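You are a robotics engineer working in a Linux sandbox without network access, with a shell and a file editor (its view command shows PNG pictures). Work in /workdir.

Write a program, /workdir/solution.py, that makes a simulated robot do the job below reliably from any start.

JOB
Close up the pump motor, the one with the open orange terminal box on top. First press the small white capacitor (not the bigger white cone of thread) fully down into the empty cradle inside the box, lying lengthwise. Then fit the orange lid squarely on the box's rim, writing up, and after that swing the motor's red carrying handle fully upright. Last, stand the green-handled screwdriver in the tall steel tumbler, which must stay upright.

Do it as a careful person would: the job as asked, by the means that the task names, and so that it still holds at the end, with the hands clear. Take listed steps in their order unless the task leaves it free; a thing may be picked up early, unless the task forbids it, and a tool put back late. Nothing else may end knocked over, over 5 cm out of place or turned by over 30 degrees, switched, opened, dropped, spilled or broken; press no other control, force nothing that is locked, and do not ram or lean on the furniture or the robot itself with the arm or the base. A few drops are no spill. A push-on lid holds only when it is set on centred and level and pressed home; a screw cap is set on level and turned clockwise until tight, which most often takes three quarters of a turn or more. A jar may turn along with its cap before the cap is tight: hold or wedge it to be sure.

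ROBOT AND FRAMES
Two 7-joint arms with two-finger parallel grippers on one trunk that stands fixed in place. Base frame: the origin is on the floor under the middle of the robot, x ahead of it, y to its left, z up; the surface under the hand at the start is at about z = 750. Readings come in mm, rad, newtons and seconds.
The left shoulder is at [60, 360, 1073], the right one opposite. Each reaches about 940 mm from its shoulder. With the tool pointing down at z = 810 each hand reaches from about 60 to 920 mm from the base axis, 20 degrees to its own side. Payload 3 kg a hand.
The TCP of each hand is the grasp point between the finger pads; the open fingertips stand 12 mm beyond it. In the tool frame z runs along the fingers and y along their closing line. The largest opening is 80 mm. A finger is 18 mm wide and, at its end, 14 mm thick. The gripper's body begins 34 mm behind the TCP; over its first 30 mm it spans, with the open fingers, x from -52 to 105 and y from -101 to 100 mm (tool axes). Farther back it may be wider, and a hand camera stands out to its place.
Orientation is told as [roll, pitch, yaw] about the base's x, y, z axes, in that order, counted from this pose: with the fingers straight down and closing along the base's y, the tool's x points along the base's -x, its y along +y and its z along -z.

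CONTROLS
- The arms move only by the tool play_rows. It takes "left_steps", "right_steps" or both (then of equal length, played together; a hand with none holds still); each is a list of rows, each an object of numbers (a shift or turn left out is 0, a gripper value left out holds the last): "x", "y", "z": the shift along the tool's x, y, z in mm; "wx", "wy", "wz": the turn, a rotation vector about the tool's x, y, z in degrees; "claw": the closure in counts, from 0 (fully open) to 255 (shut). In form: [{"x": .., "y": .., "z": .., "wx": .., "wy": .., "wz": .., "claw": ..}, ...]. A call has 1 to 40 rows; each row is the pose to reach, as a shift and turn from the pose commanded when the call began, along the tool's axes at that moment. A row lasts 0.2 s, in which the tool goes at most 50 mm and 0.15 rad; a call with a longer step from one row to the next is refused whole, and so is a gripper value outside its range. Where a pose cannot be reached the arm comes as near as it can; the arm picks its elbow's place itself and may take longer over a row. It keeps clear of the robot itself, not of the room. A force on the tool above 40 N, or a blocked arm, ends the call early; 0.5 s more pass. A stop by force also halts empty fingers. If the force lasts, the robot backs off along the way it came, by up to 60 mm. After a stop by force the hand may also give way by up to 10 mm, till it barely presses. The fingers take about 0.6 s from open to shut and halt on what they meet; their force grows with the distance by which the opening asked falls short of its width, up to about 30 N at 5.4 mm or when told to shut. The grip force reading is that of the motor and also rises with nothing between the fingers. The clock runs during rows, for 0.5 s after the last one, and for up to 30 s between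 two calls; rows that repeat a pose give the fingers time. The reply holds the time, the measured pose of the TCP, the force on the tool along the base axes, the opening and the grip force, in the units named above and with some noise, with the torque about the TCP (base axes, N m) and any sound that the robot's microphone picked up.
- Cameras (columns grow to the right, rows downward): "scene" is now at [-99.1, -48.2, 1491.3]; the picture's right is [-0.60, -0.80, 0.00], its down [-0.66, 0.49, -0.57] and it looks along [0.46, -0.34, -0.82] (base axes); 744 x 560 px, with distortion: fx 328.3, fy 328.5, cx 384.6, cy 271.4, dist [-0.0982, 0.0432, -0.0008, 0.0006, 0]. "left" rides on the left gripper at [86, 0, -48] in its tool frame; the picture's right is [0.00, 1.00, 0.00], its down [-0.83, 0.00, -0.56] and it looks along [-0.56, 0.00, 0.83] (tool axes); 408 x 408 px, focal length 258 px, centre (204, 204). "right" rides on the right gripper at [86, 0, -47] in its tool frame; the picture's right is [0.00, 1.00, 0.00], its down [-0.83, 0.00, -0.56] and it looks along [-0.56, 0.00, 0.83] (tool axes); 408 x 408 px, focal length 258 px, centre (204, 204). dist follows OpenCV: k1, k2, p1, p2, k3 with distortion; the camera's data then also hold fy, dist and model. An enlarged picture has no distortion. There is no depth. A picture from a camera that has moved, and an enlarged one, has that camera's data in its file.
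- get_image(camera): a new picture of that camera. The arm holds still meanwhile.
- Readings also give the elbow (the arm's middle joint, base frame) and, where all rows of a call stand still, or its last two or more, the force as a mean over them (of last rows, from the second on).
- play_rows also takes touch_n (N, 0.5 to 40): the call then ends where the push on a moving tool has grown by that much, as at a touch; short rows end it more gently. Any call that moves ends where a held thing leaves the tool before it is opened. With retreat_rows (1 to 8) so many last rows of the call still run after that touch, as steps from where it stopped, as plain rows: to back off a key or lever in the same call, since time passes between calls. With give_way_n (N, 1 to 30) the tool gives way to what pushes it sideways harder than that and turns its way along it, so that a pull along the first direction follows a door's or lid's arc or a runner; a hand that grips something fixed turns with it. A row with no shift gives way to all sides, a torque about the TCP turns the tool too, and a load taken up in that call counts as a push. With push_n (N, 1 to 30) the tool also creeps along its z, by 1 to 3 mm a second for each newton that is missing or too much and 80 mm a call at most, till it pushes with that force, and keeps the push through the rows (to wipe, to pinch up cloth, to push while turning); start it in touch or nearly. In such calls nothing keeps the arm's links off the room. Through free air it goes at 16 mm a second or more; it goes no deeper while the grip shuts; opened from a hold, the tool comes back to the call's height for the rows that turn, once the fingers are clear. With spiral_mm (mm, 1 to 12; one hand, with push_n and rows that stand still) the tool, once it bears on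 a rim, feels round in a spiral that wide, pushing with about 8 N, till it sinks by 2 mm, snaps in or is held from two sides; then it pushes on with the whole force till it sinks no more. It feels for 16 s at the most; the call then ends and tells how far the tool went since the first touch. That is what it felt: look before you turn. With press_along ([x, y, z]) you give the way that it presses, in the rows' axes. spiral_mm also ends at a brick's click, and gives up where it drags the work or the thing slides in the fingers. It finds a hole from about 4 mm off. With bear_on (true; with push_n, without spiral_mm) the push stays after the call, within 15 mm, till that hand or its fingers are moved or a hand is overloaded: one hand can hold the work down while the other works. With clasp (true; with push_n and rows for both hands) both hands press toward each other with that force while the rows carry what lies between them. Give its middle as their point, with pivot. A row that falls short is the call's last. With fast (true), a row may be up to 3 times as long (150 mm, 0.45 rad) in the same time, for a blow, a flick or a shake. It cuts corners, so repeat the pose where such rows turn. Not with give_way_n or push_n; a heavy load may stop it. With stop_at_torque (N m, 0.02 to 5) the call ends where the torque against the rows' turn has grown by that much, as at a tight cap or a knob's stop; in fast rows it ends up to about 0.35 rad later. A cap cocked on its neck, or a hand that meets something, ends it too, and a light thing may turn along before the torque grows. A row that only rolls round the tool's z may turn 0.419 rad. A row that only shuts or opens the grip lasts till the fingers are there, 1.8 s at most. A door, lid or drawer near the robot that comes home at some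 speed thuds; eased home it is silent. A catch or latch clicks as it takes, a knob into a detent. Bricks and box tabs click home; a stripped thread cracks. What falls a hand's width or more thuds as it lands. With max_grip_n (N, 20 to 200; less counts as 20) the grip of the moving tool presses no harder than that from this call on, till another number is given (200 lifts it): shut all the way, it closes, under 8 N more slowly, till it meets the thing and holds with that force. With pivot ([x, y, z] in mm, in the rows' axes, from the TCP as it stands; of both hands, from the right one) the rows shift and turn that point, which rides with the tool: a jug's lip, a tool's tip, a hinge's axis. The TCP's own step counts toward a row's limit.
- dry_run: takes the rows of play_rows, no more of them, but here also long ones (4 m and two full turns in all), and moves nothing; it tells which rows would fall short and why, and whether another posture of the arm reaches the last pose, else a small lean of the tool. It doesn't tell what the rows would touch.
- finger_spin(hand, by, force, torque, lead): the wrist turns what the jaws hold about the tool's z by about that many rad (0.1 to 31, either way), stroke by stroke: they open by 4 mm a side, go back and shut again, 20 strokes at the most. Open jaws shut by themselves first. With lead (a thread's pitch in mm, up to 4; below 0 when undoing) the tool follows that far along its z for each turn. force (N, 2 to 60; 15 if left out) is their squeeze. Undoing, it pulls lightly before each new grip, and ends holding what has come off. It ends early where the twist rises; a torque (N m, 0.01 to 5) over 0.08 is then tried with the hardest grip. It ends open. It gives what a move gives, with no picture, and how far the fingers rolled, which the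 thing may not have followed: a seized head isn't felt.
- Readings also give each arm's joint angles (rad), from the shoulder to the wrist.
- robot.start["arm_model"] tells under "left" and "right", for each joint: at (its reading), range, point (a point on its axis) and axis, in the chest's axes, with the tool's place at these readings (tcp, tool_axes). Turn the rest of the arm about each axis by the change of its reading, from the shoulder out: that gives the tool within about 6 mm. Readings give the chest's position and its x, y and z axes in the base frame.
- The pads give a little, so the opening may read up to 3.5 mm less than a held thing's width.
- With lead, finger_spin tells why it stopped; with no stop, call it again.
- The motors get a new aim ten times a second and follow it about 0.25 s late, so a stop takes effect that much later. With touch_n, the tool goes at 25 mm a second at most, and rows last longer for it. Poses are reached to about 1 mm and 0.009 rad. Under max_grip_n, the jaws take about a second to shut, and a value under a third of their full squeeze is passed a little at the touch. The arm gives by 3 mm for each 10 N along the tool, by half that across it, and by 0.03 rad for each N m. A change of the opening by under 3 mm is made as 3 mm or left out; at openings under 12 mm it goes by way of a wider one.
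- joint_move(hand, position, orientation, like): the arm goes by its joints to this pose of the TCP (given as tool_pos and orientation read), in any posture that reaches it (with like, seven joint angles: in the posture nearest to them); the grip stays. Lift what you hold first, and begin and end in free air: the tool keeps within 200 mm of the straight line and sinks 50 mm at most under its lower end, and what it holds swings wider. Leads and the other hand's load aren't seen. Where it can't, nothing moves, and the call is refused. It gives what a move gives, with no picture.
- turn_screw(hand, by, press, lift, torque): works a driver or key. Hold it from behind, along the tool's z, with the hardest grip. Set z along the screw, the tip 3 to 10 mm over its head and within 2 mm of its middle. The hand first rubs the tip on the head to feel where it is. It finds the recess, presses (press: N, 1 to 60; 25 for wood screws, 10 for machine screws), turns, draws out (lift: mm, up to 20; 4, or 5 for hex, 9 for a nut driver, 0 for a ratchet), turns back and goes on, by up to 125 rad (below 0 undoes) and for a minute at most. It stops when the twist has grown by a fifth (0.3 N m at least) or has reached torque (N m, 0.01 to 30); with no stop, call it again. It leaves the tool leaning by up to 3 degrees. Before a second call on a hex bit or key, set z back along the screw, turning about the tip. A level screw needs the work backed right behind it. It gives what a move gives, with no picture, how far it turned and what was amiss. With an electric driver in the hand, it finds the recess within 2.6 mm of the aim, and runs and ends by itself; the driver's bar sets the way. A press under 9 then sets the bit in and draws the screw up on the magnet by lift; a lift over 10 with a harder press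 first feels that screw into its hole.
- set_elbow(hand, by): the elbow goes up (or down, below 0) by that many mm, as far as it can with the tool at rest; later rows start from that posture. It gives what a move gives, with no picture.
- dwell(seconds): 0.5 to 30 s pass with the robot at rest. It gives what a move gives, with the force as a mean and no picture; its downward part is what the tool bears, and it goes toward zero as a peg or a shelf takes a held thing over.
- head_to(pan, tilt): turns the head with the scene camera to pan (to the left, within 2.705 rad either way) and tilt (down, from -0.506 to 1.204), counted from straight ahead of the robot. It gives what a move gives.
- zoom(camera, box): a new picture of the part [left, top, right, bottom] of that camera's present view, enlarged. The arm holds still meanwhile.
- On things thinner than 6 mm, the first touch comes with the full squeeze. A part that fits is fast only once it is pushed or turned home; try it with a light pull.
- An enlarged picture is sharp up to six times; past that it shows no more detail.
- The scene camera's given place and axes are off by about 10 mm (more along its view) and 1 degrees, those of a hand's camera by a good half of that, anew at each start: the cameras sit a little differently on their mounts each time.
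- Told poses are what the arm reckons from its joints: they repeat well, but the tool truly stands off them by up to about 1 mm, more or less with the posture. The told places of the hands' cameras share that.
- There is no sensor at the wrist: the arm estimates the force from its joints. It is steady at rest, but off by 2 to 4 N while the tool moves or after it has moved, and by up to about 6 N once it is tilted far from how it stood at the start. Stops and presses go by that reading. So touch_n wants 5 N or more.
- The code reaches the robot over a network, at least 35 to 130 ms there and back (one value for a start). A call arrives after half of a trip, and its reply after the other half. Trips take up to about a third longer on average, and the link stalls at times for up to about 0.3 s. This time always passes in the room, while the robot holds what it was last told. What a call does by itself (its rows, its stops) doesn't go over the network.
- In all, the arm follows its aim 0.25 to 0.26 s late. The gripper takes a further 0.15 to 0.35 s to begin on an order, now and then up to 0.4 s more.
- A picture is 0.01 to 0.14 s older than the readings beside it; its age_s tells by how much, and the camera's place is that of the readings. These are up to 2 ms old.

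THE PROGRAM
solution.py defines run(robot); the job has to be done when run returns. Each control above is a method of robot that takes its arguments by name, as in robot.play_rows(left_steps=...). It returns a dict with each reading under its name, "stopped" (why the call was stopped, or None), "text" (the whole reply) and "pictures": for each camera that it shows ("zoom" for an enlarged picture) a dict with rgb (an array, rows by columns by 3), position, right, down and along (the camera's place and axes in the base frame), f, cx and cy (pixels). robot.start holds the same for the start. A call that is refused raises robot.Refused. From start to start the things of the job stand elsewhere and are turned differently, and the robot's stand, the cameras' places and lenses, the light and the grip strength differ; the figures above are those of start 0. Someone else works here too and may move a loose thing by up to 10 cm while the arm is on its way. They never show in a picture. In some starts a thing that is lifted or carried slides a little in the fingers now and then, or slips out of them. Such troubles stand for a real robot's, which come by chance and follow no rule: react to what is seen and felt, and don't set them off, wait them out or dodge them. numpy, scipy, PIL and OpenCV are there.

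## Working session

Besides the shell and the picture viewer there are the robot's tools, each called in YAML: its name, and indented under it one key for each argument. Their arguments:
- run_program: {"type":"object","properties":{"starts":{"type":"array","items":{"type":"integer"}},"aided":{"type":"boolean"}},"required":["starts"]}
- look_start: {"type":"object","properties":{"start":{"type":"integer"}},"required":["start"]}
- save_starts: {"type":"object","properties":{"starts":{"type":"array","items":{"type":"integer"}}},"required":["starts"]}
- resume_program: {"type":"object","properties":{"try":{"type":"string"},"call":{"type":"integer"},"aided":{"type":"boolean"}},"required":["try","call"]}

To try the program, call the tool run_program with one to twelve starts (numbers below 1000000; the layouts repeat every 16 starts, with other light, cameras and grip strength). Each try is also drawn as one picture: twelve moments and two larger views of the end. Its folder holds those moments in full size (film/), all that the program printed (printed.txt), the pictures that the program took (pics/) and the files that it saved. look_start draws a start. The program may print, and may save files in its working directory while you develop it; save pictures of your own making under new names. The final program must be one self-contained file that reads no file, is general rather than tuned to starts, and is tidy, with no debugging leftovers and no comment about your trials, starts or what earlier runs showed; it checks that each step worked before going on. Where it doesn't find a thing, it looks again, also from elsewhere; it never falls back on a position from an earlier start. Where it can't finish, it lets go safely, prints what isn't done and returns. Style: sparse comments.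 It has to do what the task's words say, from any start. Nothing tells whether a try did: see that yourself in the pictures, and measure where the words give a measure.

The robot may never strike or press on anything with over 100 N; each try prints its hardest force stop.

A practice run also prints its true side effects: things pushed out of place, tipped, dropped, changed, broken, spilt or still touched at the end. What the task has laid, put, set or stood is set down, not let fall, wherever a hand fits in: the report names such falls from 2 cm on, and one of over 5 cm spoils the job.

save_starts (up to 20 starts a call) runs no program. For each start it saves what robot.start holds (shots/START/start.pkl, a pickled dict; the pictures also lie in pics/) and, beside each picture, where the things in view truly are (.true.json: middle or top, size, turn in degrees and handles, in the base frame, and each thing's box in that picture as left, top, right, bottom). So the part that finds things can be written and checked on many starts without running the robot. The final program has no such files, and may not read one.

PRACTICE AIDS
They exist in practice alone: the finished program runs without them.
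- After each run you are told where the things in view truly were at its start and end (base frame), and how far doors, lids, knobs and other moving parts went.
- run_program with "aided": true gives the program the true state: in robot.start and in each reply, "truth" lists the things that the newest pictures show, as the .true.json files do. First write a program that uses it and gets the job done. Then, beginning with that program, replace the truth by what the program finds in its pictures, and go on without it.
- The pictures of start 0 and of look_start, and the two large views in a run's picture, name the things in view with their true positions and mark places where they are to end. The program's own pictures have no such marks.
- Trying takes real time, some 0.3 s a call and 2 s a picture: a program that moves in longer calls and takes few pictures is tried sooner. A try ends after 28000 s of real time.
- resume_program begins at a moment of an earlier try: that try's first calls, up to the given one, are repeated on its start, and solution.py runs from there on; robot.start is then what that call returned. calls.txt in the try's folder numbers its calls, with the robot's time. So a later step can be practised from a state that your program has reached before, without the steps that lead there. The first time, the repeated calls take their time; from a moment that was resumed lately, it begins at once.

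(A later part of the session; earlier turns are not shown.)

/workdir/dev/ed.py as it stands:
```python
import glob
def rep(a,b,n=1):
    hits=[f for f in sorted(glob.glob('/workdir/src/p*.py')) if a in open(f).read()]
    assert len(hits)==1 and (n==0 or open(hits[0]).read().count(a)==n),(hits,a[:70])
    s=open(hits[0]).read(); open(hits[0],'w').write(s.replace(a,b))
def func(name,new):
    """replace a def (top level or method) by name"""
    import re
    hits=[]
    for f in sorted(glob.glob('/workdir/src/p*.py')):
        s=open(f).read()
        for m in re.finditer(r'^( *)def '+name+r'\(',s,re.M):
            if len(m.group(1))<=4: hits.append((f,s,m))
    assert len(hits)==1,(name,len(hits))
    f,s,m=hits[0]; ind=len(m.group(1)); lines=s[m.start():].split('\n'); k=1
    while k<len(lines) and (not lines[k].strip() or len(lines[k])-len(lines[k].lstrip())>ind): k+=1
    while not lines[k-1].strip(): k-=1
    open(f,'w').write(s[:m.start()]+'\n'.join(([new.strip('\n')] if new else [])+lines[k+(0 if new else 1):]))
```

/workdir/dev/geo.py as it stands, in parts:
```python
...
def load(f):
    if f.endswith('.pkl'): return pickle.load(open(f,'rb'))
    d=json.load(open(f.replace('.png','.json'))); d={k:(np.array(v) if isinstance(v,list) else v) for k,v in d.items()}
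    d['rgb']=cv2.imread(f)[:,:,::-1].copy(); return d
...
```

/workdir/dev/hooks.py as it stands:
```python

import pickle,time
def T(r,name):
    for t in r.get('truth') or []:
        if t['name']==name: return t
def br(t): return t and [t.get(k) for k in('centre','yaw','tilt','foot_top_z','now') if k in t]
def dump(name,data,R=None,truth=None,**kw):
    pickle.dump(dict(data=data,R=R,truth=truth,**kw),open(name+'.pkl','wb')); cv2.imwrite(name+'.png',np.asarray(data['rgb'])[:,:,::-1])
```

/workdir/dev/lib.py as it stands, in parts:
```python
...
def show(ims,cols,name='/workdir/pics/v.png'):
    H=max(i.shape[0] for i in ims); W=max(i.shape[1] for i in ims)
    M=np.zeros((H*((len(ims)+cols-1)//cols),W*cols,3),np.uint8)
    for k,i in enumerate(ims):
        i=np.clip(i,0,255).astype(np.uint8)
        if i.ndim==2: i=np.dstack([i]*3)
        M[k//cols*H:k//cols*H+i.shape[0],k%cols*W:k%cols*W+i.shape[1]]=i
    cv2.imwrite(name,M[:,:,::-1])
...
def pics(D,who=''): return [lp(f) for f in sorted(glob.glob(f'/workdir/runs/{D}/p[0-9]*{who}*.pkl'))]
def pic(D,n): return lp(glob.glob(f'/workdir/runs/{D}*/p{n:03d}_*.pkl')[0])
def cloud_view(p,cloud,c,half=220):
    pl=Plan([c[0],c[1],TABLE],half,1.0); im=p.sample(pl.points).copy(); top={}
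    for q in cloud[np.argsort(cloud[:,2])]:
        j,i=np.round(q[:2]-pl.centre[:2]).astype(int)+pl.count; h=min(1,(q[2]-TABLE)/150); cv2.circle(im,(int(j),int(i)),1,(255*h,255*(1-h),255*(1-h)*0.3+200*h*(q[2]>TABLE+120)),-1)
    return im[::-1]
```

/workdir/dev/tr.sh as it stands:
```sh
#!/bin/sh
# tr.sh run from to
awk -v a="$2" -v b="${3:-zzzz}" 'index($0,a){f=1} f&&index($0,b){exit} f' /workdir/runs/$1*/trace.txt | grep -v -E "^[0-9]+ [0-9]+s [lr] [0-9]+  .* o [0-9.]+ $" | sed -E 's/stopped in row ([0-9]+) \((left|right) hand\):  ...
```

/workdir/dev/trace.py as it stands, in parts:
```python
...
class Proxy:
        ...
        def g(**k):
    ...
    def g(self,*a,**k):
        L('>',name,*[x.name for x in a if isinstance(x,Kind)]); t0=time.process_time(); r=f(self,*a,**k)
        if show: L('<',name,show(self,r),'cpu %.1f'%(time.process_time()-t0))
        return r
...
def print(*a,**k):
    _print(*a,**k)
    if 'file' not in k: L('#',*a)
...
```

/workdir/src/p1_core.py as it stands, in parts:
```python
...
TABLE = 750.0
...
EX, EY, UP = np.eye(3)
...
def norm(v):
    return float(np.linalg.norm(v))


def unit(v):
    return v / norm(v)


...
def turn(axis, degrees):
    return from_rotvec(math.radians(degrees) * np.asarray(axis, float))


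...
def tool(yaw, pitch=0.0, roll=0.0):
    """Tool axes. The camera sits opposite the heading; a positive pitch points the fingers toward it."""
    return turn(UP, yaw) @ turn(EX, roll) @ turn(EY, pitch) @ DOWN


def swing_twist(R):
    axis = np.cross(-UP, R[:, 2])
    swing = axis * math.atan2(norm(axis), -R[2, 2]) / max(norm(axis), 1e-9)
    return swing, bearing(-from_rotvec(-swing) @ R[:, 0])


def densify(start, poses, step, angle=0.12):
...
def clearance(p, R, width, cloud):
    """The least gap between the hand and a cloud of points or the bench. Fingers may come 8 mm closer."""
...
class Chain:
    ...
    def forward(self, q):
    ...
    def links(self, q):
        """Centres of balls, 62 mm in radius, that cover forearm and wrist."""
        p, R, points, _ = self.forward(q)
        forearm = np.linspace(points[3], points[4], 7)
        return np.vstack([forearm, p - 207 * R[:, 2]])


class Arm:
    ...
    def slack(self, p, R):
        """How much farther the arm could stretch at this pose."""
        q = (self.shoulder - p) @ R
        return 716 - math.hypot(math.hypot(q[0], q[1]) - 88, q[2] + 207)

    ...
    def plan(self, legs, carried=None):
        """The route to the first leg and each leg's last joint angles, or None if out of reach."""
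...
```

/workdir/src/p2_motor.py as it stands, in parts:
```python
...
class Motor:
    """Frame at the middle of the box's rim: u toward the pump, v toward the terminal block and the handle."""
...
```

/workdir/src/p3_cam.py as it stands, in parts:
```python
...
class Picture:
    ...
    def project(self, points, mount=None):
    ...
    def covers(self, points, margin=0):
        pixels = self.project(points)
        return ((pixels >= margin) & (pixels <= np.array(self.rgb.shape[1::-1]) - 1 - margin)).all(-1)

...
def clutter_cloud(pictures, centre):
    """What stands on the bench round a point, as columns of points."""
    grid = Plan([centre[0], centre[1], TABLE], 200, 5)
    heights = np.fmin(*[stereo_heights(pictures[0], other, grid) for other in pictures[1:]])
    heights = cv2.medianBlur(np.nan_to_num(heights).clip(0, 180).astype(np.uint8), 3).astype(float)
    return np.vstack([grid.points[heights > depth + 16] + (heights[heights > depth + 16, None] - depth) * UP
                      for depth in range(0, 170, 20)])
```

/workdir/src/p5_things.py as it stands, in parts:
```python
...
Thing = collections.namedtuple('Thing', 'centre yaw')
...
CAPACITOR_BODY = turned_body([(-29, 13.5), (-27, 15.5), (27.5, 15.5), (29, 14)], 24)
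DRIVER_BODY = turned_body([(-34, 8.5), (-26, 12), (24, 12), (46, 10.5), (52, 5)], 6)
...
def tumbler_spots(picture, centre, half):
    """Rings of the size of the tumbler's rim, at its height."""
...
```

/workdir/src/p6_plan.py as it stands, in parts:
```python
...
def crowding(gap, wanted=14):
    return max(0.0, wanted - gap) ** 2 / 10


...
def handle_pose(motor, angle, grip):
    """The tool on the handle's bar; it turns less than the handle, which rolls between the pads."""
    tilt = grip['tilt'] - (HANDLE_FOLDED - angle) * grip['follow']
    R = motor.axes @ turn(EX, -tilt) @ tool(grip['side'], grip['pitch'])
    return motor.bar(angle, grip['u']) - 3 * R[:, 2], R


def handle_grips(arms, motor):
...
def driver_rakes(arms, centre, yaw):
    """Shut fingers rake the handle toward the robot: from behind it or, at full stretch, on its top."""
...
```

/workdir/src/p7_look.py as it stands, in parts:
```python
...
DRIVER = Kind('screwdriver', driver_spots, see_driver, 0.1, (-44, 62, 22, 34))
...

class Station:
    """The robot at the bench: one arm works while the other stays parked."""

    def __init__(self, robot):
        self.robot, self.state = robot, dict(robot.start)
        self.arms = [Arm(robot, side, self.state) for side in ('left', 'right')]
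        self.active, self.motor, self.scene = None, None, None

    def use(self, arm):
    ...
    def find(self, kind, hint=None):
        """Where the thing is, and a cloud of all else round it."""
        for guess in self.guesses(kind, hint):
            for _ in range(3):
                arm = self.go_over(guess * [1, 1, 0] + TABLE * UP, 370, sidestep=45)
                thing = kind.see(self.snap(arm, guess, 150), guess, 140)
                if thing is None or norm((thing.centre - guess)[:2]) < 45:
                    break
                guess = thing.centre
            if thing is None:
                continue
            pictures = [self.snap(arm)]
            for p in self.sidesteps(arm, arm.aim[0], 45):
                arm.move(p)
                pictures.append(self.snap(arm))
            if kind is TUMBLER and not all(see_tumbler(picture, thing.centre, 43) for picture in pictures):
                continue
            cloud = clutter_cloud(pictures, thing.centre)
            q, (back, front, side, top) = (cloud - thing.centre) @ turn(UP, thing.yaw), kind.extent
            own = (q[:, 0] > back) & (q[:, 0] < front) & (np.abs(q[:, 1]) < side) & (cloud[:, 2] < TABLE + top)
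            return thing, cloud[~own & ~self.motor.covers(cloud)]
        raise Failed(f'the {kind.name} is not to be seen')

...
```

View /workdir/pics/v.png

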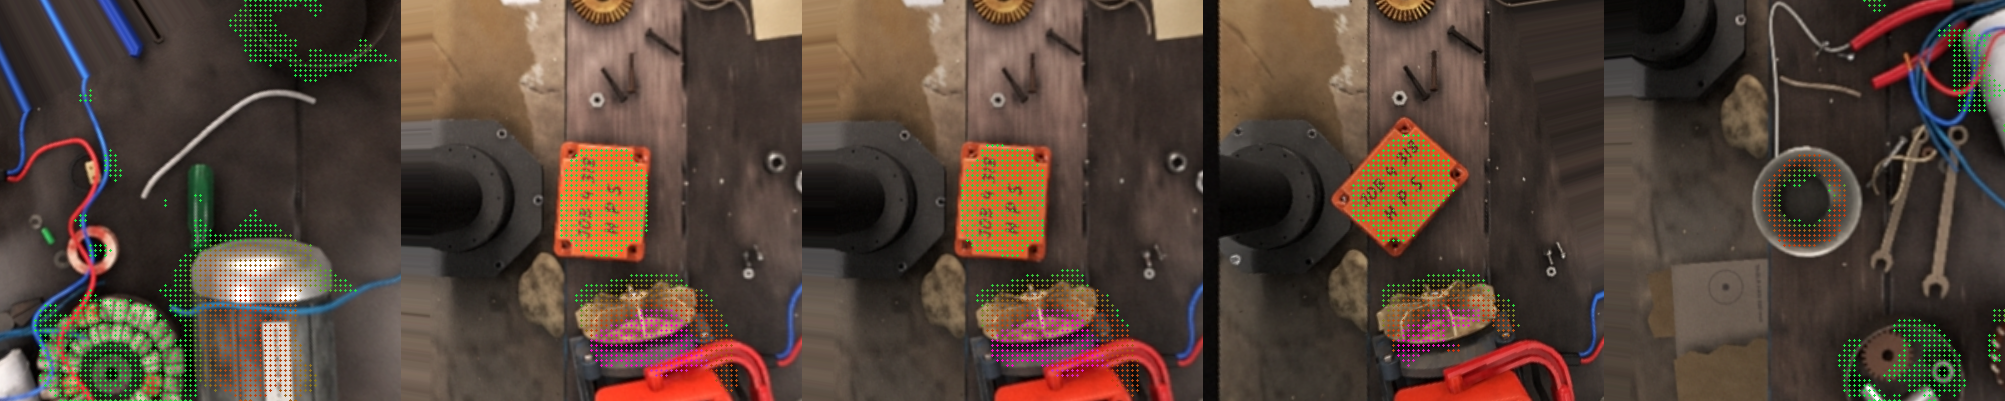

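run_program:
  starts: [1,2,8,11]
  aided: true

```text
start 1: the program ran to its end; ended at 655 s after 332 calls; force stops 0; side effects: none; picture: runs/015_start1/film.png
truly, at the start (base frame, mm): new capacitor middle [616.0, 421.0, 766.0], turned -144.0 degrees; capacitor cradle top [515.0, 118.0, 869.0], turned -79.0 degrees; terminal box lid middle [510.0, 307.0, 763.0], turned -33.0 degrees; terminal box rim top [529.0, 121.0, 902.0], turned -79.0 degrees; carrying handle middle [586.0, 132.0, 862.0], turned to -110.0 degrees (shut -110.0, open 0.0); green screwdriver middle [850.0, 61.0, 760.0], turned -90.0 degrees; steel tumbler middle [486.0, -243.0, 808.0], turned 105.0 degrees; lid screw middle [524.0, -62.0, 753.0], turned -68.0 degrees; thick cotton string middle [499.0, -92.0, 752.0]; lid screw middle [500.0, -55.0, 753.0], turned 2.0 degrees; thin wire offcut middle [584.0, -170.0, 757.0]; thin wire offcut middle [575.0, -171.0, 755.0]; long tie bolt middle [564.0, -168.0, 753.0], turned -126.0 degrees; white thread middle [466.0, -104.0, 751.0]; white thread cone middle [678.0, -97.0, 777.0], turned -69.0 degrees; teal wire middle [650.0, -88.0, 761.0]
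truly, at the end (base frame, mm): capacitor cradle top [515.0, 118.0, 869.0], turned -79.0 degrees; terminal box lid middle [528.0, 120.0, 914.0], turned -79.0 degrees; terminal box rim top [529.0, 121.0, 902.0], turned -79.0 degrees; carrying handle middle [530.0, 121.0, 945.0], turned to -0.8 degrees (shut -110.0, open 0.0); green screwdriver middle [812.0, 78.0, 772.0], turned -123.0 degrees; steel tumbler middle [486.0, -243.0, 808.0], turned 105.0 degrees; brass impeller middle [485.0, 502.0, 757.0], turned -90.0 degrees; ceiling fan cover middle [561.0, 672.0, 771.0], turned -90.0 degrees
truly, parts that move: carrying handle turns from -110 (shut) to 0 (open) degrees: -110 at the start, -110 to 0 on the way, -0.8 at the end; motor fan turns from 0 (shut) to 360 (open) degrees: 0 at the start, 0 to 0 on the way, -0 at the end; pliers handle turns from 0 (shut) to 30 (open) degrees: -0 at the start, -0 to -0 on the way, -0 at the end
in hand [-2.5  2.3 -3.1] share 0.00
capacitor u -2.6 v -0.0 askew 0.3
height -0.4
capacitor u -2.6 v -0.6 askew 0.4
lid off [2.77307537 1.58854792 0.        ] askew 0.0
lid height 1.4
lid off [ 1.05003733 -0.74327861  0.        ] askew 0.2
lid height 1.2
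lid off [ 1.39858484 -0.57211517  0.        ] askew 0.1
handle angle 104.0
handle angle 0.0
stand_driver: the left arm finds no way
tumbler None
stand_driver: the tumbler is no longer where it was
tumbler None
stand_driver: the tumbler is no longer where it was
tumbler None
stand_driver: the tumbler is no longer where it was
stand_driver: the screwdriver is caught
stand_driver: the screwdriver is caught
Not done: the screwdriver
calls 332 time 655

start 2: the program ran to its end; ended at 352 s after 195 calls; force stops 0; side effects: none; picture: runs/015_start2/film.png
truly, at the start (base frame, mm): new capacitor middle [700.0, 168.0, 766.0], turned -90.0 degrees; capacitor cradle top [515.0, 18.0, 869.0], turned -79.0 degrees; terminal box lid middle [496.0, 191.0, 763.0], turned -4.0 degrees; terminal box rim top [529.0, 21.0, 902.0], turned -79.0 degrees; carrying handle middle [586.0, 32.0, 862.0], turned to -110.0 degrees (shut -110.0, open 0.0); green screwdriver middle [850.0, -39.0, 760.0], turned -90.0 degrees; steel tumbler middle [511.0, -286.0, 807.0], turned -90.0 degrees; white thread cone middle [678.0, -197.0, 777.0], turned -69.0 degrees; teal wire middle [650.0, -188.0, 761.0]; red motor lead middle [704.0, -85.0, 776.0]; teal wire middle [647.0, -154.0, 760.0]; red pliers middle [622.0, -137.0, 756.0], turned -151.0 degrees; ceiling fan stator middle [767.0, -148.0, 765.0], turned -90.0 degrees; pliers handle middle [602.0, -121.0, 756.0], turned to -0.0 degrees (shut 0.0, open 30.0); rusty 12 mm nut middle [606.0, -259.0, 753.0], turned -21.0 degrees; 18 mm steel washer middle [626.0, -270.0, 751.0], turned -90.0 degrees
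truly, at the end (base frame, mm): capacitor cradle top [515.0, 18.0, 869.0], turned -79.0 degrees; terminal box lid middle [529.0, 20.0, 914.0], turned -79.0 degrees; terminal box rim top [529.0, 21.0, 902.0], turned -79.0 degrees; carrying handle middle [529.0, 21.0, 945.0], turned to -0.0 degrees (shut -110.0, open 0.0); green screwdriver middle [518.0, -291.0, 832.0], turned 144.0 degrees; steel tumbler middle [511.0, -285.0, 807.0], turned -90.0 degrees; yellow screwdriver middle [588.0, -560.0, 762.0], turned 3.0 degrees
truly, parts that move: carrying handle turns from -110 (shut) to 0 (open) degrees: -110 at the start, -110 to -0 on the way, -0 at the end; pliers handle turns from 0 (shut) to 30 (open) degrees: -0 at the start, -0 to -0 on the way, -0 at the end; motor fan turns from 0 (shut) to 360 (open) degrees: 0 at the start, 0 to 0 on the way, 0 at the end; cooler motor shaft turns from 0 (shut) to 360 (open) degrees: 0 at the start, 0 to 0 on the way, 0 at the end
rake [870.60628492  28.22952784 778.19532459] [871.   28.5 777.7] [827.60731812  28.5276125  778.19532459]
in hand [-4.3  3.2 -0.8] share 0.00
capacitor u -2.9 v 0.3 askew -0.2
height -1.4
capacitor u -1.4 v -0.1 askew 0.0
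lid off [ 3.69877203 -0.74788646  0.        ] askew -0.0
lid height 1.5
lid off [ 1.74648289 -0.23989121  0.        ] askew -0.1
lid height 1.1
lid off [1.80656349 0.19199564 0.        ] askew -0.1
handle angle 110.0
handle angle 0.0
tumbler [ 0.33305568 -1.38722378  0.        ]
in hand [ 28.2 -23.2   1.1] share 0.00
stand True [ 0.25731828 -0.71936059 -4.86144253]
calls 195 time 352

start 8: the program ran to its end; ended at 611 s after 337 calls; force stops 0; side effects: none; picture: runs/015_start8/film.png
truly, at the start (base frame, mm): new capacitor middle [700.0, 68.0, 766.0], turned -90.0 degrees; capacitor cradle top [515.0, -82.0, 869.0], turned -79.0 degrees; terminal box lid middle [502.0, 69.0, 763.0], turned -176.0 degrees; terminal box rim top [529.0, -79.0, 902.0], turned -79.0 degrees; carrying handle middle [586.0, -68.0, 862.0], turned to -110.0 degrees (shut -110.0, open 0.0); green screwdriver middle [850.0, -139.0, 760.0], turned -90.0 degrees; steel tumbler middle [486.0, -416.0, 807.0], turned -84.0 degrees; motor fan middle [516.0, -10.0, 812.0], turned to 0.0 degrees (shut 0.0, open 360.0); black motor cable middle [595.0, -44.0, 809.0]; white thread cone middle [678.0, -297.0, 777.0], turned -69.0 degrees; casing bolt middle [496.0, 211.0, 753.0], turned 124.0 degrees; 13 mm steel nut middle [480.0, 195.0, 753.0], turned -90.0 degrees; rusty casing bolt middle [514.0, 223.0, 753.0], turned 90.0 degrees; thin wire offcut middle [584.0, -370.0, 757.0]; pump motor middle [533.0, -98.0, 826.0], turned -79.0 degrees; thin wire offcut middle [575.0, -371.0, 755.0]
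truly, at the end (base frame, mm): new capacitor middle [514.0, -82.0, 886.0], turned -79.0 degrees; capacitor cradle top [514.0, -82.0, 869.0], turned -79.0 degrees; terminal box lid middle [528.0, -80.0, 912.0], turned 101.0 degrees; terminal box rim top [528.0, -80.0, 902.0], turned -79.0 degrees; carrying handle middle [528.0, -80.0, 945.0], turned to -0.0 degrees (shut -110.0, open 0.0); green screwdriver middle [820.0, -153.0, 760.0], turned -73.0 degrees; steel tumbler middle [486.0, -416.0, 807.0], turned -84.0 degrees; yellow screwdriver middle [588.0, -660.0, 762.0], turned 3.0 degrees; 14 mm wrench socket middle [549.0, -593.0, 764.0], turned 129.0 degrees
truly, parts that move: carrying handle turns from -110 (shut) to 0 (open) degrees: -110 at the start, -110 to 0 on the way, -0 at the end; motor fan turns from 0 (shut) to 360 (open) degrees: 0 at the start, 0 to 0 on the way, 0 at the end; pliers handle turns from 0 (shut) to 30 (open) degrees: -0 at the start, -0 to -0 on the way, -0 at the end; cooler motor shaft turns from 0 (shut) to 360 (open) degrees: -0 at the start, -0 to -0 on the way, -0 at the end
rake [869.65166314 -68.16461268 782.88732138] [869.2 -68.3 783. ] [826.65170134 -68.22193279 782.88732138]
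in hand [-7.   4.7 -0.7] share 0.00
capacitor u -3.6 v -1.1 askew 0.2
height 4.1
capacitor u -2.3 v -0.4 askew 0.6
height 0.1
capacitor u -2.7 v -0.2 askew 0.5
lid off [2.89378142 0.67414502 0.        ] askew 0.3
lid height 1.5
lid off [ 0.11697839 -0.15753397  0.        ] askew 0.0
lid height -0.1
lid off [0.68319565 0.26294818 0.        ] askew -0.0
handle angle 107.0
handle angle 0.0
stand_driver: the right arm finds no way
stand_driver: the right arm finds no way
stand_driver: the right arm finds no way
stand_driver: the right arm finds no way
stand_driver: the right arm finds no way
stand_driver: the right arm finds no way
Not done: the screwdriver
calls 337 time 611

start 11: the program ran to its end; ended at 260 s after 148 calls; force stops 0; side effects: none; picture: runs/015_start11/film.png
truly, at the start (base frame, mm): new capacitor middle [750.0, 18.0, 766.0], turned -90.0 degrees; capacitor cradle top [565.0, -132.0, 869.0], turned -79.0 degrees; terminal box lid middle [545.0, 28.0, 763.0], turned 14.0 degrees; terminal box rim top [579.0, -129.0, 902.0], turned -79.0 degrees; carrying handle middle [636.0, -118.0, 862.0], turned to -110.0 degrees (shut -110.0, open 0.0); green screwdriver middle [900.0, -189.0, 760.0], turned -90.0 degrees; steel tumbler middle [535.0, -405.0, 807.0], turned 10.0 degrees; pump motor middle [583.0, -147.0, 826.0], turned -79.0 degrees; lid screw middle [550.0, -305.0, 753.0], turned 2.0 degrees; lid screw middle [574.0, -312.0, 753.0], turned -68.0 degrees; thick cotton string middle [549.0, -342.0, 752.0]; white thread middle [517.0, -353.0, 751.0]; pliers handle middle [652.0, -271.0, 756.0], turned to -0.0 degrees (shut 0.0, open 30.0); red pliers middle [672.0, -287.0, 756.0], turned -151.0 degrees; long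 tie bolt middle [614.0, -418.0, 753.0], turned -126.0 degrees; thin wire offcut middle [634.0, -420.0, 757.0]
truly, at the end (base frame, mm): new capacitor middle [566.0, -134.0, 886.0], turned -79.0 degrees; capacitor cradle top [565.0, -132.0, 869.0], turned -79.0 degrees; terminal box lid middle [579.0, -130.0, 914.0], turned 101.0 degrees; terminal box rim top [579.0, -129.0, 902.0], turned -79.0 degrees; carrying handle middle [636.0, -118.0, 862.0], turned to -110.0 degrees (shut -110.0, open 0.0); green screwdriver middle [900.0, -189.0, 760.0], turned -90.0 degrees; steel tumbler middle [535.0, -405.0, 807.0], turned 10.0 degrees
truly, parts that move: carrying handle turns from -110 (shut) to 0 (open) degrees: -110 at the start, -110 to -110 on the way, -110 at the end; pliers handle turns from 0 (shut) to 30 (open) degrees: -0 at the start, -0 to -0 on the way, -0 at the end; motor fan turns from 0 (shut) to 360 (open) degrees: 0 at the start, 0 to 0 on the way, -0 at the end; cooler motor shaft turns from 0 (shut) to 360 (open) degrees: -0 at the start, -0 to -0 on the way, -0 at the end
ready_driver: the screwdriver is out of reach
ready_driver: the screwdriver is out of reach
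in hand [-7.2  5.  -0.9] share 0.00
capacitor u -0.6 v 0.6 askew -0.2
height 0.1
capacitor u -0.5 v 0.5 askew -0.3
lid off [3.45479827 0.147996   0.        ] askew -0.6
lid height 1.7
lid off [ 1.28183411 -0.61186359  0.        ] askew -0.2
lid height 1.5
lid off [ 1.17966792 -0.62235068  0.        ] askew -0.3
handle angle 105.0
raise_handle: no room to grip the handle
handle angle 106.0
raise_handle: no room to grip the handle
handle angle 105.0
raise_handle: no room to grip the handle
handle angle 105.0
raise_handle: no room to grip the handle
Not done: the handle, the screwdriver
calls 148 time 260
```

```bash
cd /workdir; dev/tr.sh 015_start8 "> ready_driver" "> take_capacitor"; dev/tr.sh 015_start8 "> stand_driver" | head -24; echo; dev/tr.sh 015_start1 "> stand_driver" | grep -v "^> find\|^> with" | head -34; dev/tr.sh 015_start1 "> stand_driver" | tail -22 | grep -v "^> find\|^> with"
```

```text
> ready_driver
> find screwdriver
< find ([850.7,-86.2,760.5],270.1,3884) cpu 3.0
choose None cpu 0.0
> rake_driver
choose right cost 7.0 gap 14 slack 3 yaw 148 [ 0.44 -0.08 -0.89] [869.7,-68.2,782.9] cpu 4.7
38 90s r 9 {'touch_n': 6} [869.2,-68.3,783] F [1.2,-1.1,-0.4] o 0.0 
# rake [869.65166314 -68.16461268 782.88732138] [869.2 -68.3 783. ] [826.65170134 -68.22193279 782.88732138]
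39 94s r 15 {'touch_n': 12} [833.3,-69.5,784.1] F [0.1,-1.5,-0.9] o 0.0 STOP15 the arm was blocked; the com sd [840,-139,760,-69,0]
> find screwdriver
< find ([822.5,-89.9,760.5],290.5,2710) cpu 0.7
choose right cost 2.6 gap 14 slack 14 yaw -70 [ 0.19 -0.11 -0.98] [816.6,-77.2,768.6] cpu 0.4
> stand_driver
> find tumbler
< find ([486.6,-417.8,864],0,290) cpu 1.9
> take_driver
> find screwdriver
< find ([822.4,-89.8,760.5],290.7,3958) cpu 0.7
choose right cost 5.1 gap 9 slack 14 yaw -70 [ 0.19 -0.11 -0.98] [816.4,-77.1,768.6] cpu 0.5
184 326s r 6 {'touch_n': 6} [817,-79.4,768.8] F [1,-1.3,-0.6] o 34.0 
186 336s r 40 {'touch_n': 12} [758.1,-19.2,891.7] F [-0.6,-2,-1.1] o 22.5  sd [781,-78,874,-69,9] inhand [-62.4,-0.4,20]
187 337s r 2 {'touch_n': 12} [755.6,-19.4,902.5] F [-0.7,-1,-0.9] o 22.5  sd [779,-78,885,-69,9] inhand [-62.4,0.2,19.9]
> lower_driver
choose right cost 1.0 gap 13 slack 499 yaw 140 [ 0.75 -0.63 -0.17] [480.3,-412.6,969] cpu 0.4
# stand_driver: the right arm finds no way
> withdraw
188 341s r 13  [817.4,-80,838.4] F [0.6,-0.2,-1.2] o 20.3  sd [839,-139,842,-71,21] inhand [-62.5,-0.1,7.3]
189 343s r 25 {'touch_n': 6} [816.9,-79.3,825] F [-0.3,-0.3,0.2] o 20.2 STOP7 sd [837,-138,834,-72,25] inhand [-62.7,-0.5,1.8]
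190 344s r 1  [816.8,-79.7,825.8] F [-0.5,-0.1,0.7] o 30.2  sd [815,-154,760,-71,120]
191 347s r 10 {'touch_n': 15} [808.9,-74.6,869.4] F [1.3,-1.1,-1] o 30.2 
> stand_driver
> find tumbler
< find ([485.3,-417.2,864],0,396) cpu 0.6
> take_driver
> find screwdriver
< find ([798.9,-104.1,760.5],288.3,3754) cpu 0.7

> stand_driver
< find ([489.4,-244.8,864],0,443) cpu 1.9
> take_driver
< find ([850.7,113.5,760.5],269.8,1817) cpu 0.6
choose left cost 3.2 gap 17 slack 10 yaw -92 [ 0.13 -0.31 -0.94] [849.5,127.6,769.4] cpu 0.3
151 246s l 7 {'touch_n': 6} [849.5,126.3,769.5] F [-0.5,-0.2,1] o 34.3 
153 256s l 40 {'touch_n': 12} [817.6,211.4,887.8] F [0,-0.7,-0.8] o 22.6  sd [818,149,865,-91,13] inhand [-57.5,-0.9,33.3]
154 257s l 3 {'touch_n': 12} [815.1,213.8,902] F [-0.4,0.5,-1.5] o 22.6  sd [815,151,879,-91,13] inhand [-58,-1.5,33.3]
> lower_driver
choose left cost 0.4 gap 23 slack 199 yaw 140 [ 0.73 -0.61 -0.31] [482.5,-239,969] cpu 0.2
# stand_driver: the left arm finds no way
155 260s l 13  [848.9,126.4,839.1] F [0.3,0,1.7] o 20.3  sd [846,65,854,-94,30] inhand [-63.1,-0.4,4.7]
156 265s l 25 {'touch_n': 6} [849.4,125.7,781.2] F [-2.4,1,1.9] o 20.3 STOP22 sd [843,78,819,-100,48] inhand [-57.3,-0.6,-21.6]
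157 266s l 1  [849.4,125.6,781.1] F [0.2,-0.3,1.3] o 30.4  sd [836,69,772,-108,8]
158 269s l 10 {'touch_n': 15} [843.4,139.7,823.6] F [0.1,0.9,0.8] o 30.4 
> stand_driver
< find ([490.4,-242.5,864],0,384) cpu 0.6
> take_driver
< find ([852.6,118,760.5],252.2,1917) cpu 0.8
choose left cost 6.3 gap 15 slack 6 yaw -109 [ 0.14 -0.23 -0.96] [854.9,131.9,770.5] cpu 0.2
185 316s l 6 {'touch_n': 6} [854,129.5,770.2] F [-0.2,-0.7,0.9] o 34.3 
187 326s l 40 {'touch_n': 12} [844.2,211.4,893.3] F [-1.1,-1.5,-1.5] o 21.6  sd [825,152,886,-109,8] inhand [-62.1,0.1,9.4]
188 327s l 2 {'touch_n': 12} [843.3,212.6,903.3] F [-0.5,-1.2,-0.7] o 21.6  sd [824,153,896,-109,8] inhand [-62.4,0.1,9.4]
> lower_driver
choose left cost 0.6 gap 14 slack 202 yaw 100 [ 0.17 -0.97 -0.17] [488.6,-232.5,969.1] cpu 0.2
189 334s l 28  [594.1,-11.4,1101.5] F [0.5,2.4,2.3] o 21.6  sd [652,5,1081,21,76] inhand [-62.9,0.4,9.1]
190 338s l 16  [469.4,-124.5,1048.4] F [-1.3,3,2.9] o 20.8  sd [469,-123,985,100,83] inhand [-62.7,0.2,9.4]
# tumbler None
# stand_driver: the tumbler is no longer where it was
192 344s l 27  [726.1,45.1,1051.7] F [0.7,2.7,1] o 20.3  sd [774,9,1072,-34,55] inhand [-62.1,0.5,12.1]
193 348s l 18  [854.5,129.8,840.7] F [0,-1.1,-0.9] o 20.3  sd [835,69,840,-109,18] inhand [-62.7,-0.3,11.9]
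194 350s l 25 {'touch_n': 6} [854.2,129.3,828.6] F [-1.1,0,-0.1] o 20.3 STOP6  sd [833,69,829,-110,18] inhand [-63,-1.2,10.6]
195 351s l 1  [854.3,129.1,828.8] F [0.6,1,1] o 30.4  sd [818,72,773,-119,9]
196 353s l 9 {'touch_n': 15} [847.9,139.2,872.2] F [0.4,1,-0.3] o 30.4 
# raise_handle: no room to grip the handle
> raise_handle
# handle angle 106.0
> swing_handle
choose None cpu 0.4
# raise_handle: no room to grip the handle
> raise_handle
# handle angle 105.0
> swing_handle
choose None cpu 0.5
# raise_handle: no room to grip the handle
> raise_handle
# handle angle 105.0
> swing_handle
choose None cpu 0.6
# raise_handle: no room to grip the handle
# Not done: the handle,the screwdriver
# calls 148 time 260
```

```bash
cd /workdir; ls runs/015_start{1,2}/p*_{lower,in_hand,lay}*.pkl | xargs -n1 basename | tr '\n' ' '; cat >> dev/lib.py <<'E'
def outline(p,pts,im=None,col=(0,255,0),s=1):
    im=cv2.resize(p.rgb,None,fx=s,fy=s) if im is None else im
    px=(p.project(pts)+0.5)*s-0.5; cv2.polylines(im,[np.round(cv2.convexHull(px.astype(np.float32))).astype(int)],True,col); return im
def true_axes(t): return turn(UP,t['yaw'])@turn(EY,t.get('tilt',0))
E
cat > dev/t.py <<'E'
exec(open('/workdir/dev/lib.py').read())
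ims=[]
for D in ('015_start1','015_start2','015_start11'):
    p=pics(D,'in_hand')[0]; t=T(p.meta,'new capacitor'); A=true_axes(t); ims.append(outline(p,np.array(t['centre'])-3*A[:,0]+CAPACITOR_BODY@A.T))
p=pics('015_start2','in_hand')[1]; t=T(p.meta,'green screwdriver'); print(t,p.meta['pose']); A=true_axes(t); ims.append(outline(p,np.array(t['handles'][0])+DRIVER_BODY@A.T))
for p in pics('015_start1','lower')[:3]+pics('015_start2','lower'):
    c=np.array(T(p.meta,'steel tumbler')['centre']); c[2]=864; print([(round(s,2),g.centre-c) for s,g in tumbler_spots(p,c,60)[:2]]); ims.append(p.rgb)
show(ims,4)
E
python dev/t.py
```

```text
p056_in_hand.pkl p094_lay_lid.pkl p191_lower_driver.pkl p227_lower_driver.pkl p264_lower_driver.pkl p071_in_hand.pkl p123_lay_lid.pkl p185_lower_driver.pkl p187_in_hand.pkl {'name': 'green screwdriver', 'centre': [513.0, -287.0, 985.0], 'size': [168.0, 24.0, 21.0], 'yaw': -151.0, 'tilt': 90, 'foot_top_z': [900.0, 1069.0], 'handles': [[513.0, -287.0, 1037.0]]} [ 507.6 -282.3 1048.9]
[(np.float64(0.44), array([ 4.95, -1.91,  0.  ])), (np.float64(0.28), array([ 59.47, -48.83,   0.  ]))]
[(np.float64(0.42), array([ 5.65, -0.2 ,  0.  ])), (np.float64(0.27), array([ 58.13, -49.71,   0.  ]))]
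[(np.float64(0.42), array([ 5.66, -1.63,  0.  ])), (np.float64(0.18), array([ 58.15, -21.08,   0.  ]))]
[(np.float64(0.65), array([ 1.83, -2.59,  0.  ])), (np.float64(0.18), array([22.7 , 59.13,  0.  ]))]
```

View /workdir/pics/v.png

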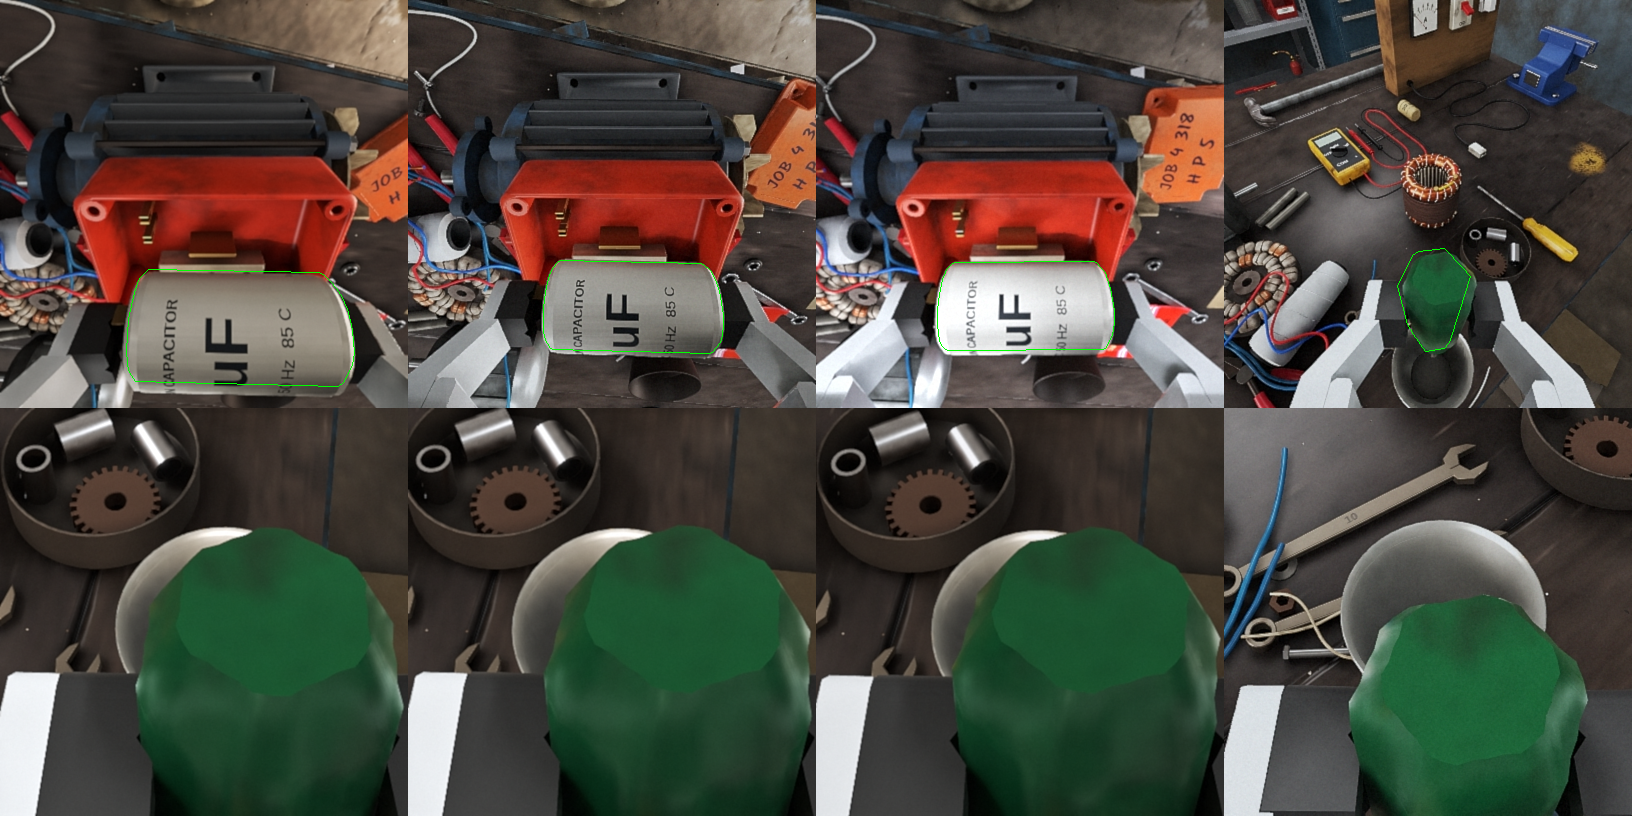

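```bash
cd /workdir; cat >> dev/lib.py <<'E'
class Fake:
    def __init__(s,n): s.start=pickle.load(open(f'/workdir/shots/{n}/start.pkl','rb'))
def parked(n=0):
    r=Fake(n); st=dict(r.start); arms=[Arm(r,h,st) for h in('left','right')]
    for a in arms:
        pl=a.plan([[(np.array([330,640*np.sign(a.shoulder[1]),1137.]),tool(0))]]); st[a.side+'_joint angles']=pl[1][0]; a.aim=pl[0][-1]
    return arms
def refind(D,kind,k=0):
    """the k-th find of that kind in a run: thing, cloud, motor"""
    import re
    L=open(glob.glob(f'/workdir/runs/{D}*/trace.txt')[0]).read().split('\n'); idx=[i for i,l in enumerate(L) if l=='> find '+kind.name][k]
    j=next(i for i in range(idx,len(L)) if L[i].startswith('< find')); n=int(next(L[i] for i in range(j,0,-1) if L[i][:1].isdigit() and ' [' in L[i] and ' F ' in L[i]).split()[0])
    v=[float(x) for x in re.findall(r'-?\d+\.\d+',L[j])]; thing=Thing(np.array(v[:3]),v[3]); ps=[pic(D,n+d) for d in(-3,-1,1)]; mo=Motor(*ps[0].meta['motor'])
    return thing,clutter_round(ps,kind,thing,mo),mo,ps
def why(options,cloud,least,top=8):
    out=[]; c=collections.Counter()
    for o in options:
        a=o['arm']; sl=min(a.slack(*p) for l in o['legs'] for p in l)
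        if sl<0: c['slack']+=1; continue
        _,f,*rest=o['legs'][0]; g=min(clearance(*p,o['width'],cloud) for p in [f]+densify(f,rest,35,0.2)); out.append((o['cost']+crowding(g)+100*(g<least),g,sl,o))
    out.sort(key=lambda x:x[0]); print(dict(c),len(out),sum(x[1]>=least for x in out))
    for cst,g,sl,o in out[:top]:
        a=o['arm']; pl=a.plan(o['legs']); s='noIK'; p,R=o['legs'][0][1]
        if pl: b=a.chain.links(pl[1][0]); s=(round(b[:,2].min()),min(round(np.linalg.norm(cloud-x,axis=1).min()) for x in b))
        print(f'{a.side[0]} c{cst:.1f} gap{g:.0f} slack{sl:.0f} yaw{swing_twist(R)[1]:.0f}',R[:,2].round(2),p.round(),s,{k:v for k,v in o.items() if k in('side','pitch','tilt','u')})
E
cat > dev/e.py <<'E'
from ed import *
rep('''            cloud = clutter_cloud(pictures, thing.centre)
            q, (back, front, side, top) = (cloud - thing.centre) @ turn(UP, thing.yaw), kind.extent
            own = (q[:, 0] > back) & (q[:, 0] < front) & (np.abs(q[:, 1]) < side) & (cloud[:, 2] < TABLE + top)
            return thing, cloud[~own & ~self.motor.covers(cloud)]
''','''            return thing, clutter_round(pictures, kind, thing, self.motor)
''')
rep('''class Station:''','''def clutter_round(pictures, kind, thing, motor):
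    cloud = clutter_cloud(pictures, thing.centre)
    q, (back, front, side, top) = (cloud - thing.centre) @ turn(UP, thing.yaw), kind.extent
    own = (q[:, 0] > back) & (q[:, 0] < front) & (np.abs(q[:, 1]) < side) & (cloud[:, 2] < TABLE + top)
    return cloud[~own & ~motor.covers(cloud)]


class Station:''')
E
(cd dev; python e.py); cat > dev/t.py <<'E'
exec(open('/workdir/dev/lib.py').read())
arms=parked(11); th,cl,mo,ps=refind('015_start11',DRIVER); print(th)
why(driver_rakes(arms,*th),np.vstack([cl,mo.cloud()]),0,10)
mo.lid_on=True; why(handle_grips(arms,mo),mo.cloud(False),8,10)
show([cloud_view(ps[0],cl,th.centre)],1)
E
python dev/t.py
```

```text
Thing(centre=array([ 900.7, -136.3,  760.5]), yaw=270.0)
{'slack': 960} 448 134
r c11.9 gap9 slack3 yaw156 [ 0.67 -0.11 -0.73] [ 914. -128.  783.] (909, 43) {}
r c12.1 gap8 slack2 yaw170 [ 0.66 -0.12 -0.74] [ 913. -128.  781.] (909, 43) {}
r c12.5 gap8 slack2 yaw-176 [ 0.67 -0.13 -0.73] [ 911. -118.  783.] (913, 45) {}
r c13.3 gap17 slack2 yaw157 [ 0.59 -0.06 -0.81] [ 907. -118.  786.] (918, 50) {}
r c13.5 gap15 slack2 yaw170 [ 0.56 -0.1  -0.82] [ 906. -128.  784.] (923, 54) {}
r c13.5 gap11 slack14 yaw166 [ 0.68  0.01 -0.73] [ 904. -118.  786.] (893, 30) {}
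r c13.6 gap17 slack5 yaw157 [ 0.59 -0.06 -0.81] [ 907. -128.  786.] (917, 51) {}
r c14.1 gap9 slack14 yaw180 [ 0.67 -0.   -0.74] [ 902. -118.  784.] (894, 31) {}
r c14.1 gap9 slack8 yaw170 [ 0.66 -0.12 -0.74] [ 904. -118.  784.] (915, 47) {}
r c14.1 gap10 slack5 yaw174 [ 0.64 -0.24 -0.73] [ 900. -118.  786.] (932, 62) {}
{'slack': 226} 26 7
r c7.6 gap9 slack6 yaw-113 [-0.64  0.71 -0.29] [ 660. -143.  856.] noIK {'side': 0, 'pitch': 55, 'tilt': 60, 'u': 26}
l c8.1 gap8 slack16 yaw128 [-0.47 -0.81 -0.35] [ 660. -138.  857.] noIK {'side': 180, 'pitch': 45, 'tilt': 60, 'u': 26}
r c8.5 gap8 slack5 yaw-113 [-0.64  0.71 -0.29] [ 661. -148.  856.] noIK {'side': 0, 'pitch': 55, 'tilt': 60, 'u': 31}
l c11.8 gap10 slack2 yaw132 [-0.51 -0.82 -0.26] [ 660. -138.  856.] noIK {'side': 180, 'pitch': 45, 'tilt': 68, 'u': 26}
l c12.6 gap9 slack28 yaw132 [-0.51 -0.82 -0.26] [650. -85. 856.] noIK {'side': 180, 'pitch': 45, 'tilt': 68, 'u': -28}
l c12.7 gap10 slack69 yaw139 [-0.37 -0.9  -0.21] [650. -85. 856.] noIK {'side': 180, 'pitch': 55, 'tilt': 68, 'u': -28}
l c13.8 gap8 slack78 yaw134 [-0.34 -0.9  -0.29] [649. -85. 856.] noIK {'side': 180, 'pitch': 55, 'tilt': 60, 'u': -28}
l c108.9 gap7 slack14 yaw128 [-0.47 -0.81 -0.35] [ 661. -143.  857.] noIK {'side': 180, 'pitch': 45, 'tilt': 60, 'u': 31}
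r c109.6 gap7 slack22 yaw-108 [-0.6   0.72 -0.35] [ 661. -148.  857.] (1080, 214) {'side': 0, 'pitch': 55, 'tilt': 52, 'u': 31}
l c112.5 gap7 slack3 yaw-64 [-0.58 -0.62 -0.53] [650. -86. 857.] (1122, 226) {'side': 0, 'pitch': -30, 'tilt': 52, 'u': -28}
```

View /workdir/pics/v.png

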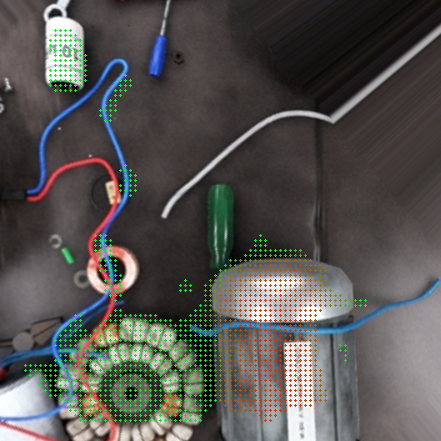

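```bash
cd /workdir; cat > dev/t.py <<'E'
exec(open('/workdir/dev/lib.py').read())
arms=parked(11); mo=Motor([579,-129,902],-79.2); mo.lid_on=True; cl=mo.cloud(False)
for g in (dict(side=0,pitch=0,tilt=52,u=26),dict(side=0,pitch=55,tilt=52,u=31),dict(side=0,pitch=45,tilt=52,u=31),dict(side=0,pitch=-30,tilt=52,u=-28)):
  for a in (110,88,44,0):
    p,R=handle_pose(mo,a,dict(g,follow=0.6)); d=[clearance(p,R,18,q[None]) for q in cl[np.linalg.norm(cl-p,axis=1)<160][::1]]; c=cl[np.linalg.norm(cl-p,axis=1)<160]; k=np.argmin(d)
    print(g['pitch'],a,round(d[k]),((c[k]-mo.centre)@mo.axes).round(),((c[k]-p)@R).round(),[round(x.slack(p,R)) for x in arms])
ims=[]
for n in (0,5):
  r=Fake(n); p=Picture(r.start['pictures']['scene']); im=p.rgb.copy()
  for side in('left','right'):
    a=Arm(r,side,dict(r.start)); x,R,pts,ax=a.chain.forward(a.joints); d=unit(pts[3]-pts[4]); w=pts[5]; f=ax[4]*np.sign(ax[4]@(pts[3]-w))
    if n==0: print(side,(pts[3]-w).round(),ax[4].round(2),ax[5].round(2),(pts[4]-w).round(),(pts[6]-w).round())
    for s,off,rad in [(0,0,55),(260,0,58),(330,0,58),(60,80,30),(130,80,30),(200,60,35),(130,-80,30)]:
        c=w+f*s+ax[5]*off; px=p.project(c); cv2.circle(im,tuple(int(v) for v in px),int(rad*p.focal[0]/((c-p.position)@p.axes[:,2])),(0,255,0) if off>=0 else (255,0,0))
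  ims.append(im[:330])
show(ims,2)
E
python dev/t.py
```

```text
0 110 13 [ 12.  60. -30.] [ 14. -22.   5.] [-108, -30]
0 88 13 [ 12.  60. -11.] [ 14. -19.  12.] [-78, 13]
0 44 16 [34. 43. 24.] [-8. -9. 20.] [2, 133]
0 0 30 [-68.  56. -51.] [ 94.  27. 125.] [91, 282]
55 110 9 [55. 43. 24.] [  1. -75. -27.] [-231, 52]
55 88 15 [55. 43. 24.] [ -7. -54. -21.] [-211, 78]
55 44 13 [27. 43. 24.] [-12.  -9.  16.] [-155, 163]
55 0 28 [ 28. -17.  24.] [-24. -25.  24.] [-94, 275]
45 110 9 [55. 43. 24.] [ -4. -75. -27.] [-219, 32]
45 88 15 [12. 60. -5.] [ 11. -23.  19.] [-196, 63]
45 44 13 [34. 43. 24.] [-14.  -9.  13.] [-132, 159]
45 0 28 [ 34. -17.  24.] [-25. -25.  23.] [-63, 283]
-30 110 10 [-55.  43.  24.] [ 14. -75. -26.] [18, -49]
-30 88 12 [-12.  60.  -5.] [-12. -23.  14.] [45, -12]
-30 44 14 [-34.  43.  24.] [14. -9. 14.] [123, 95]
-30 0 28 [-34. -17.  24.] [ 21. -25.  27.] [210, 226]
left [-298.  249.   57.] [-0.72  0.6   0.35] [0.64 0.77 0.  ] [0. 0. 0.] [  67.  -56. -107.]
right [-376.   79.   80.] [ 0.89 -0.19 -0.41] [0.21 0.98 0.  ] [0. 0. 0.] [  86.  -18. -107.]
```

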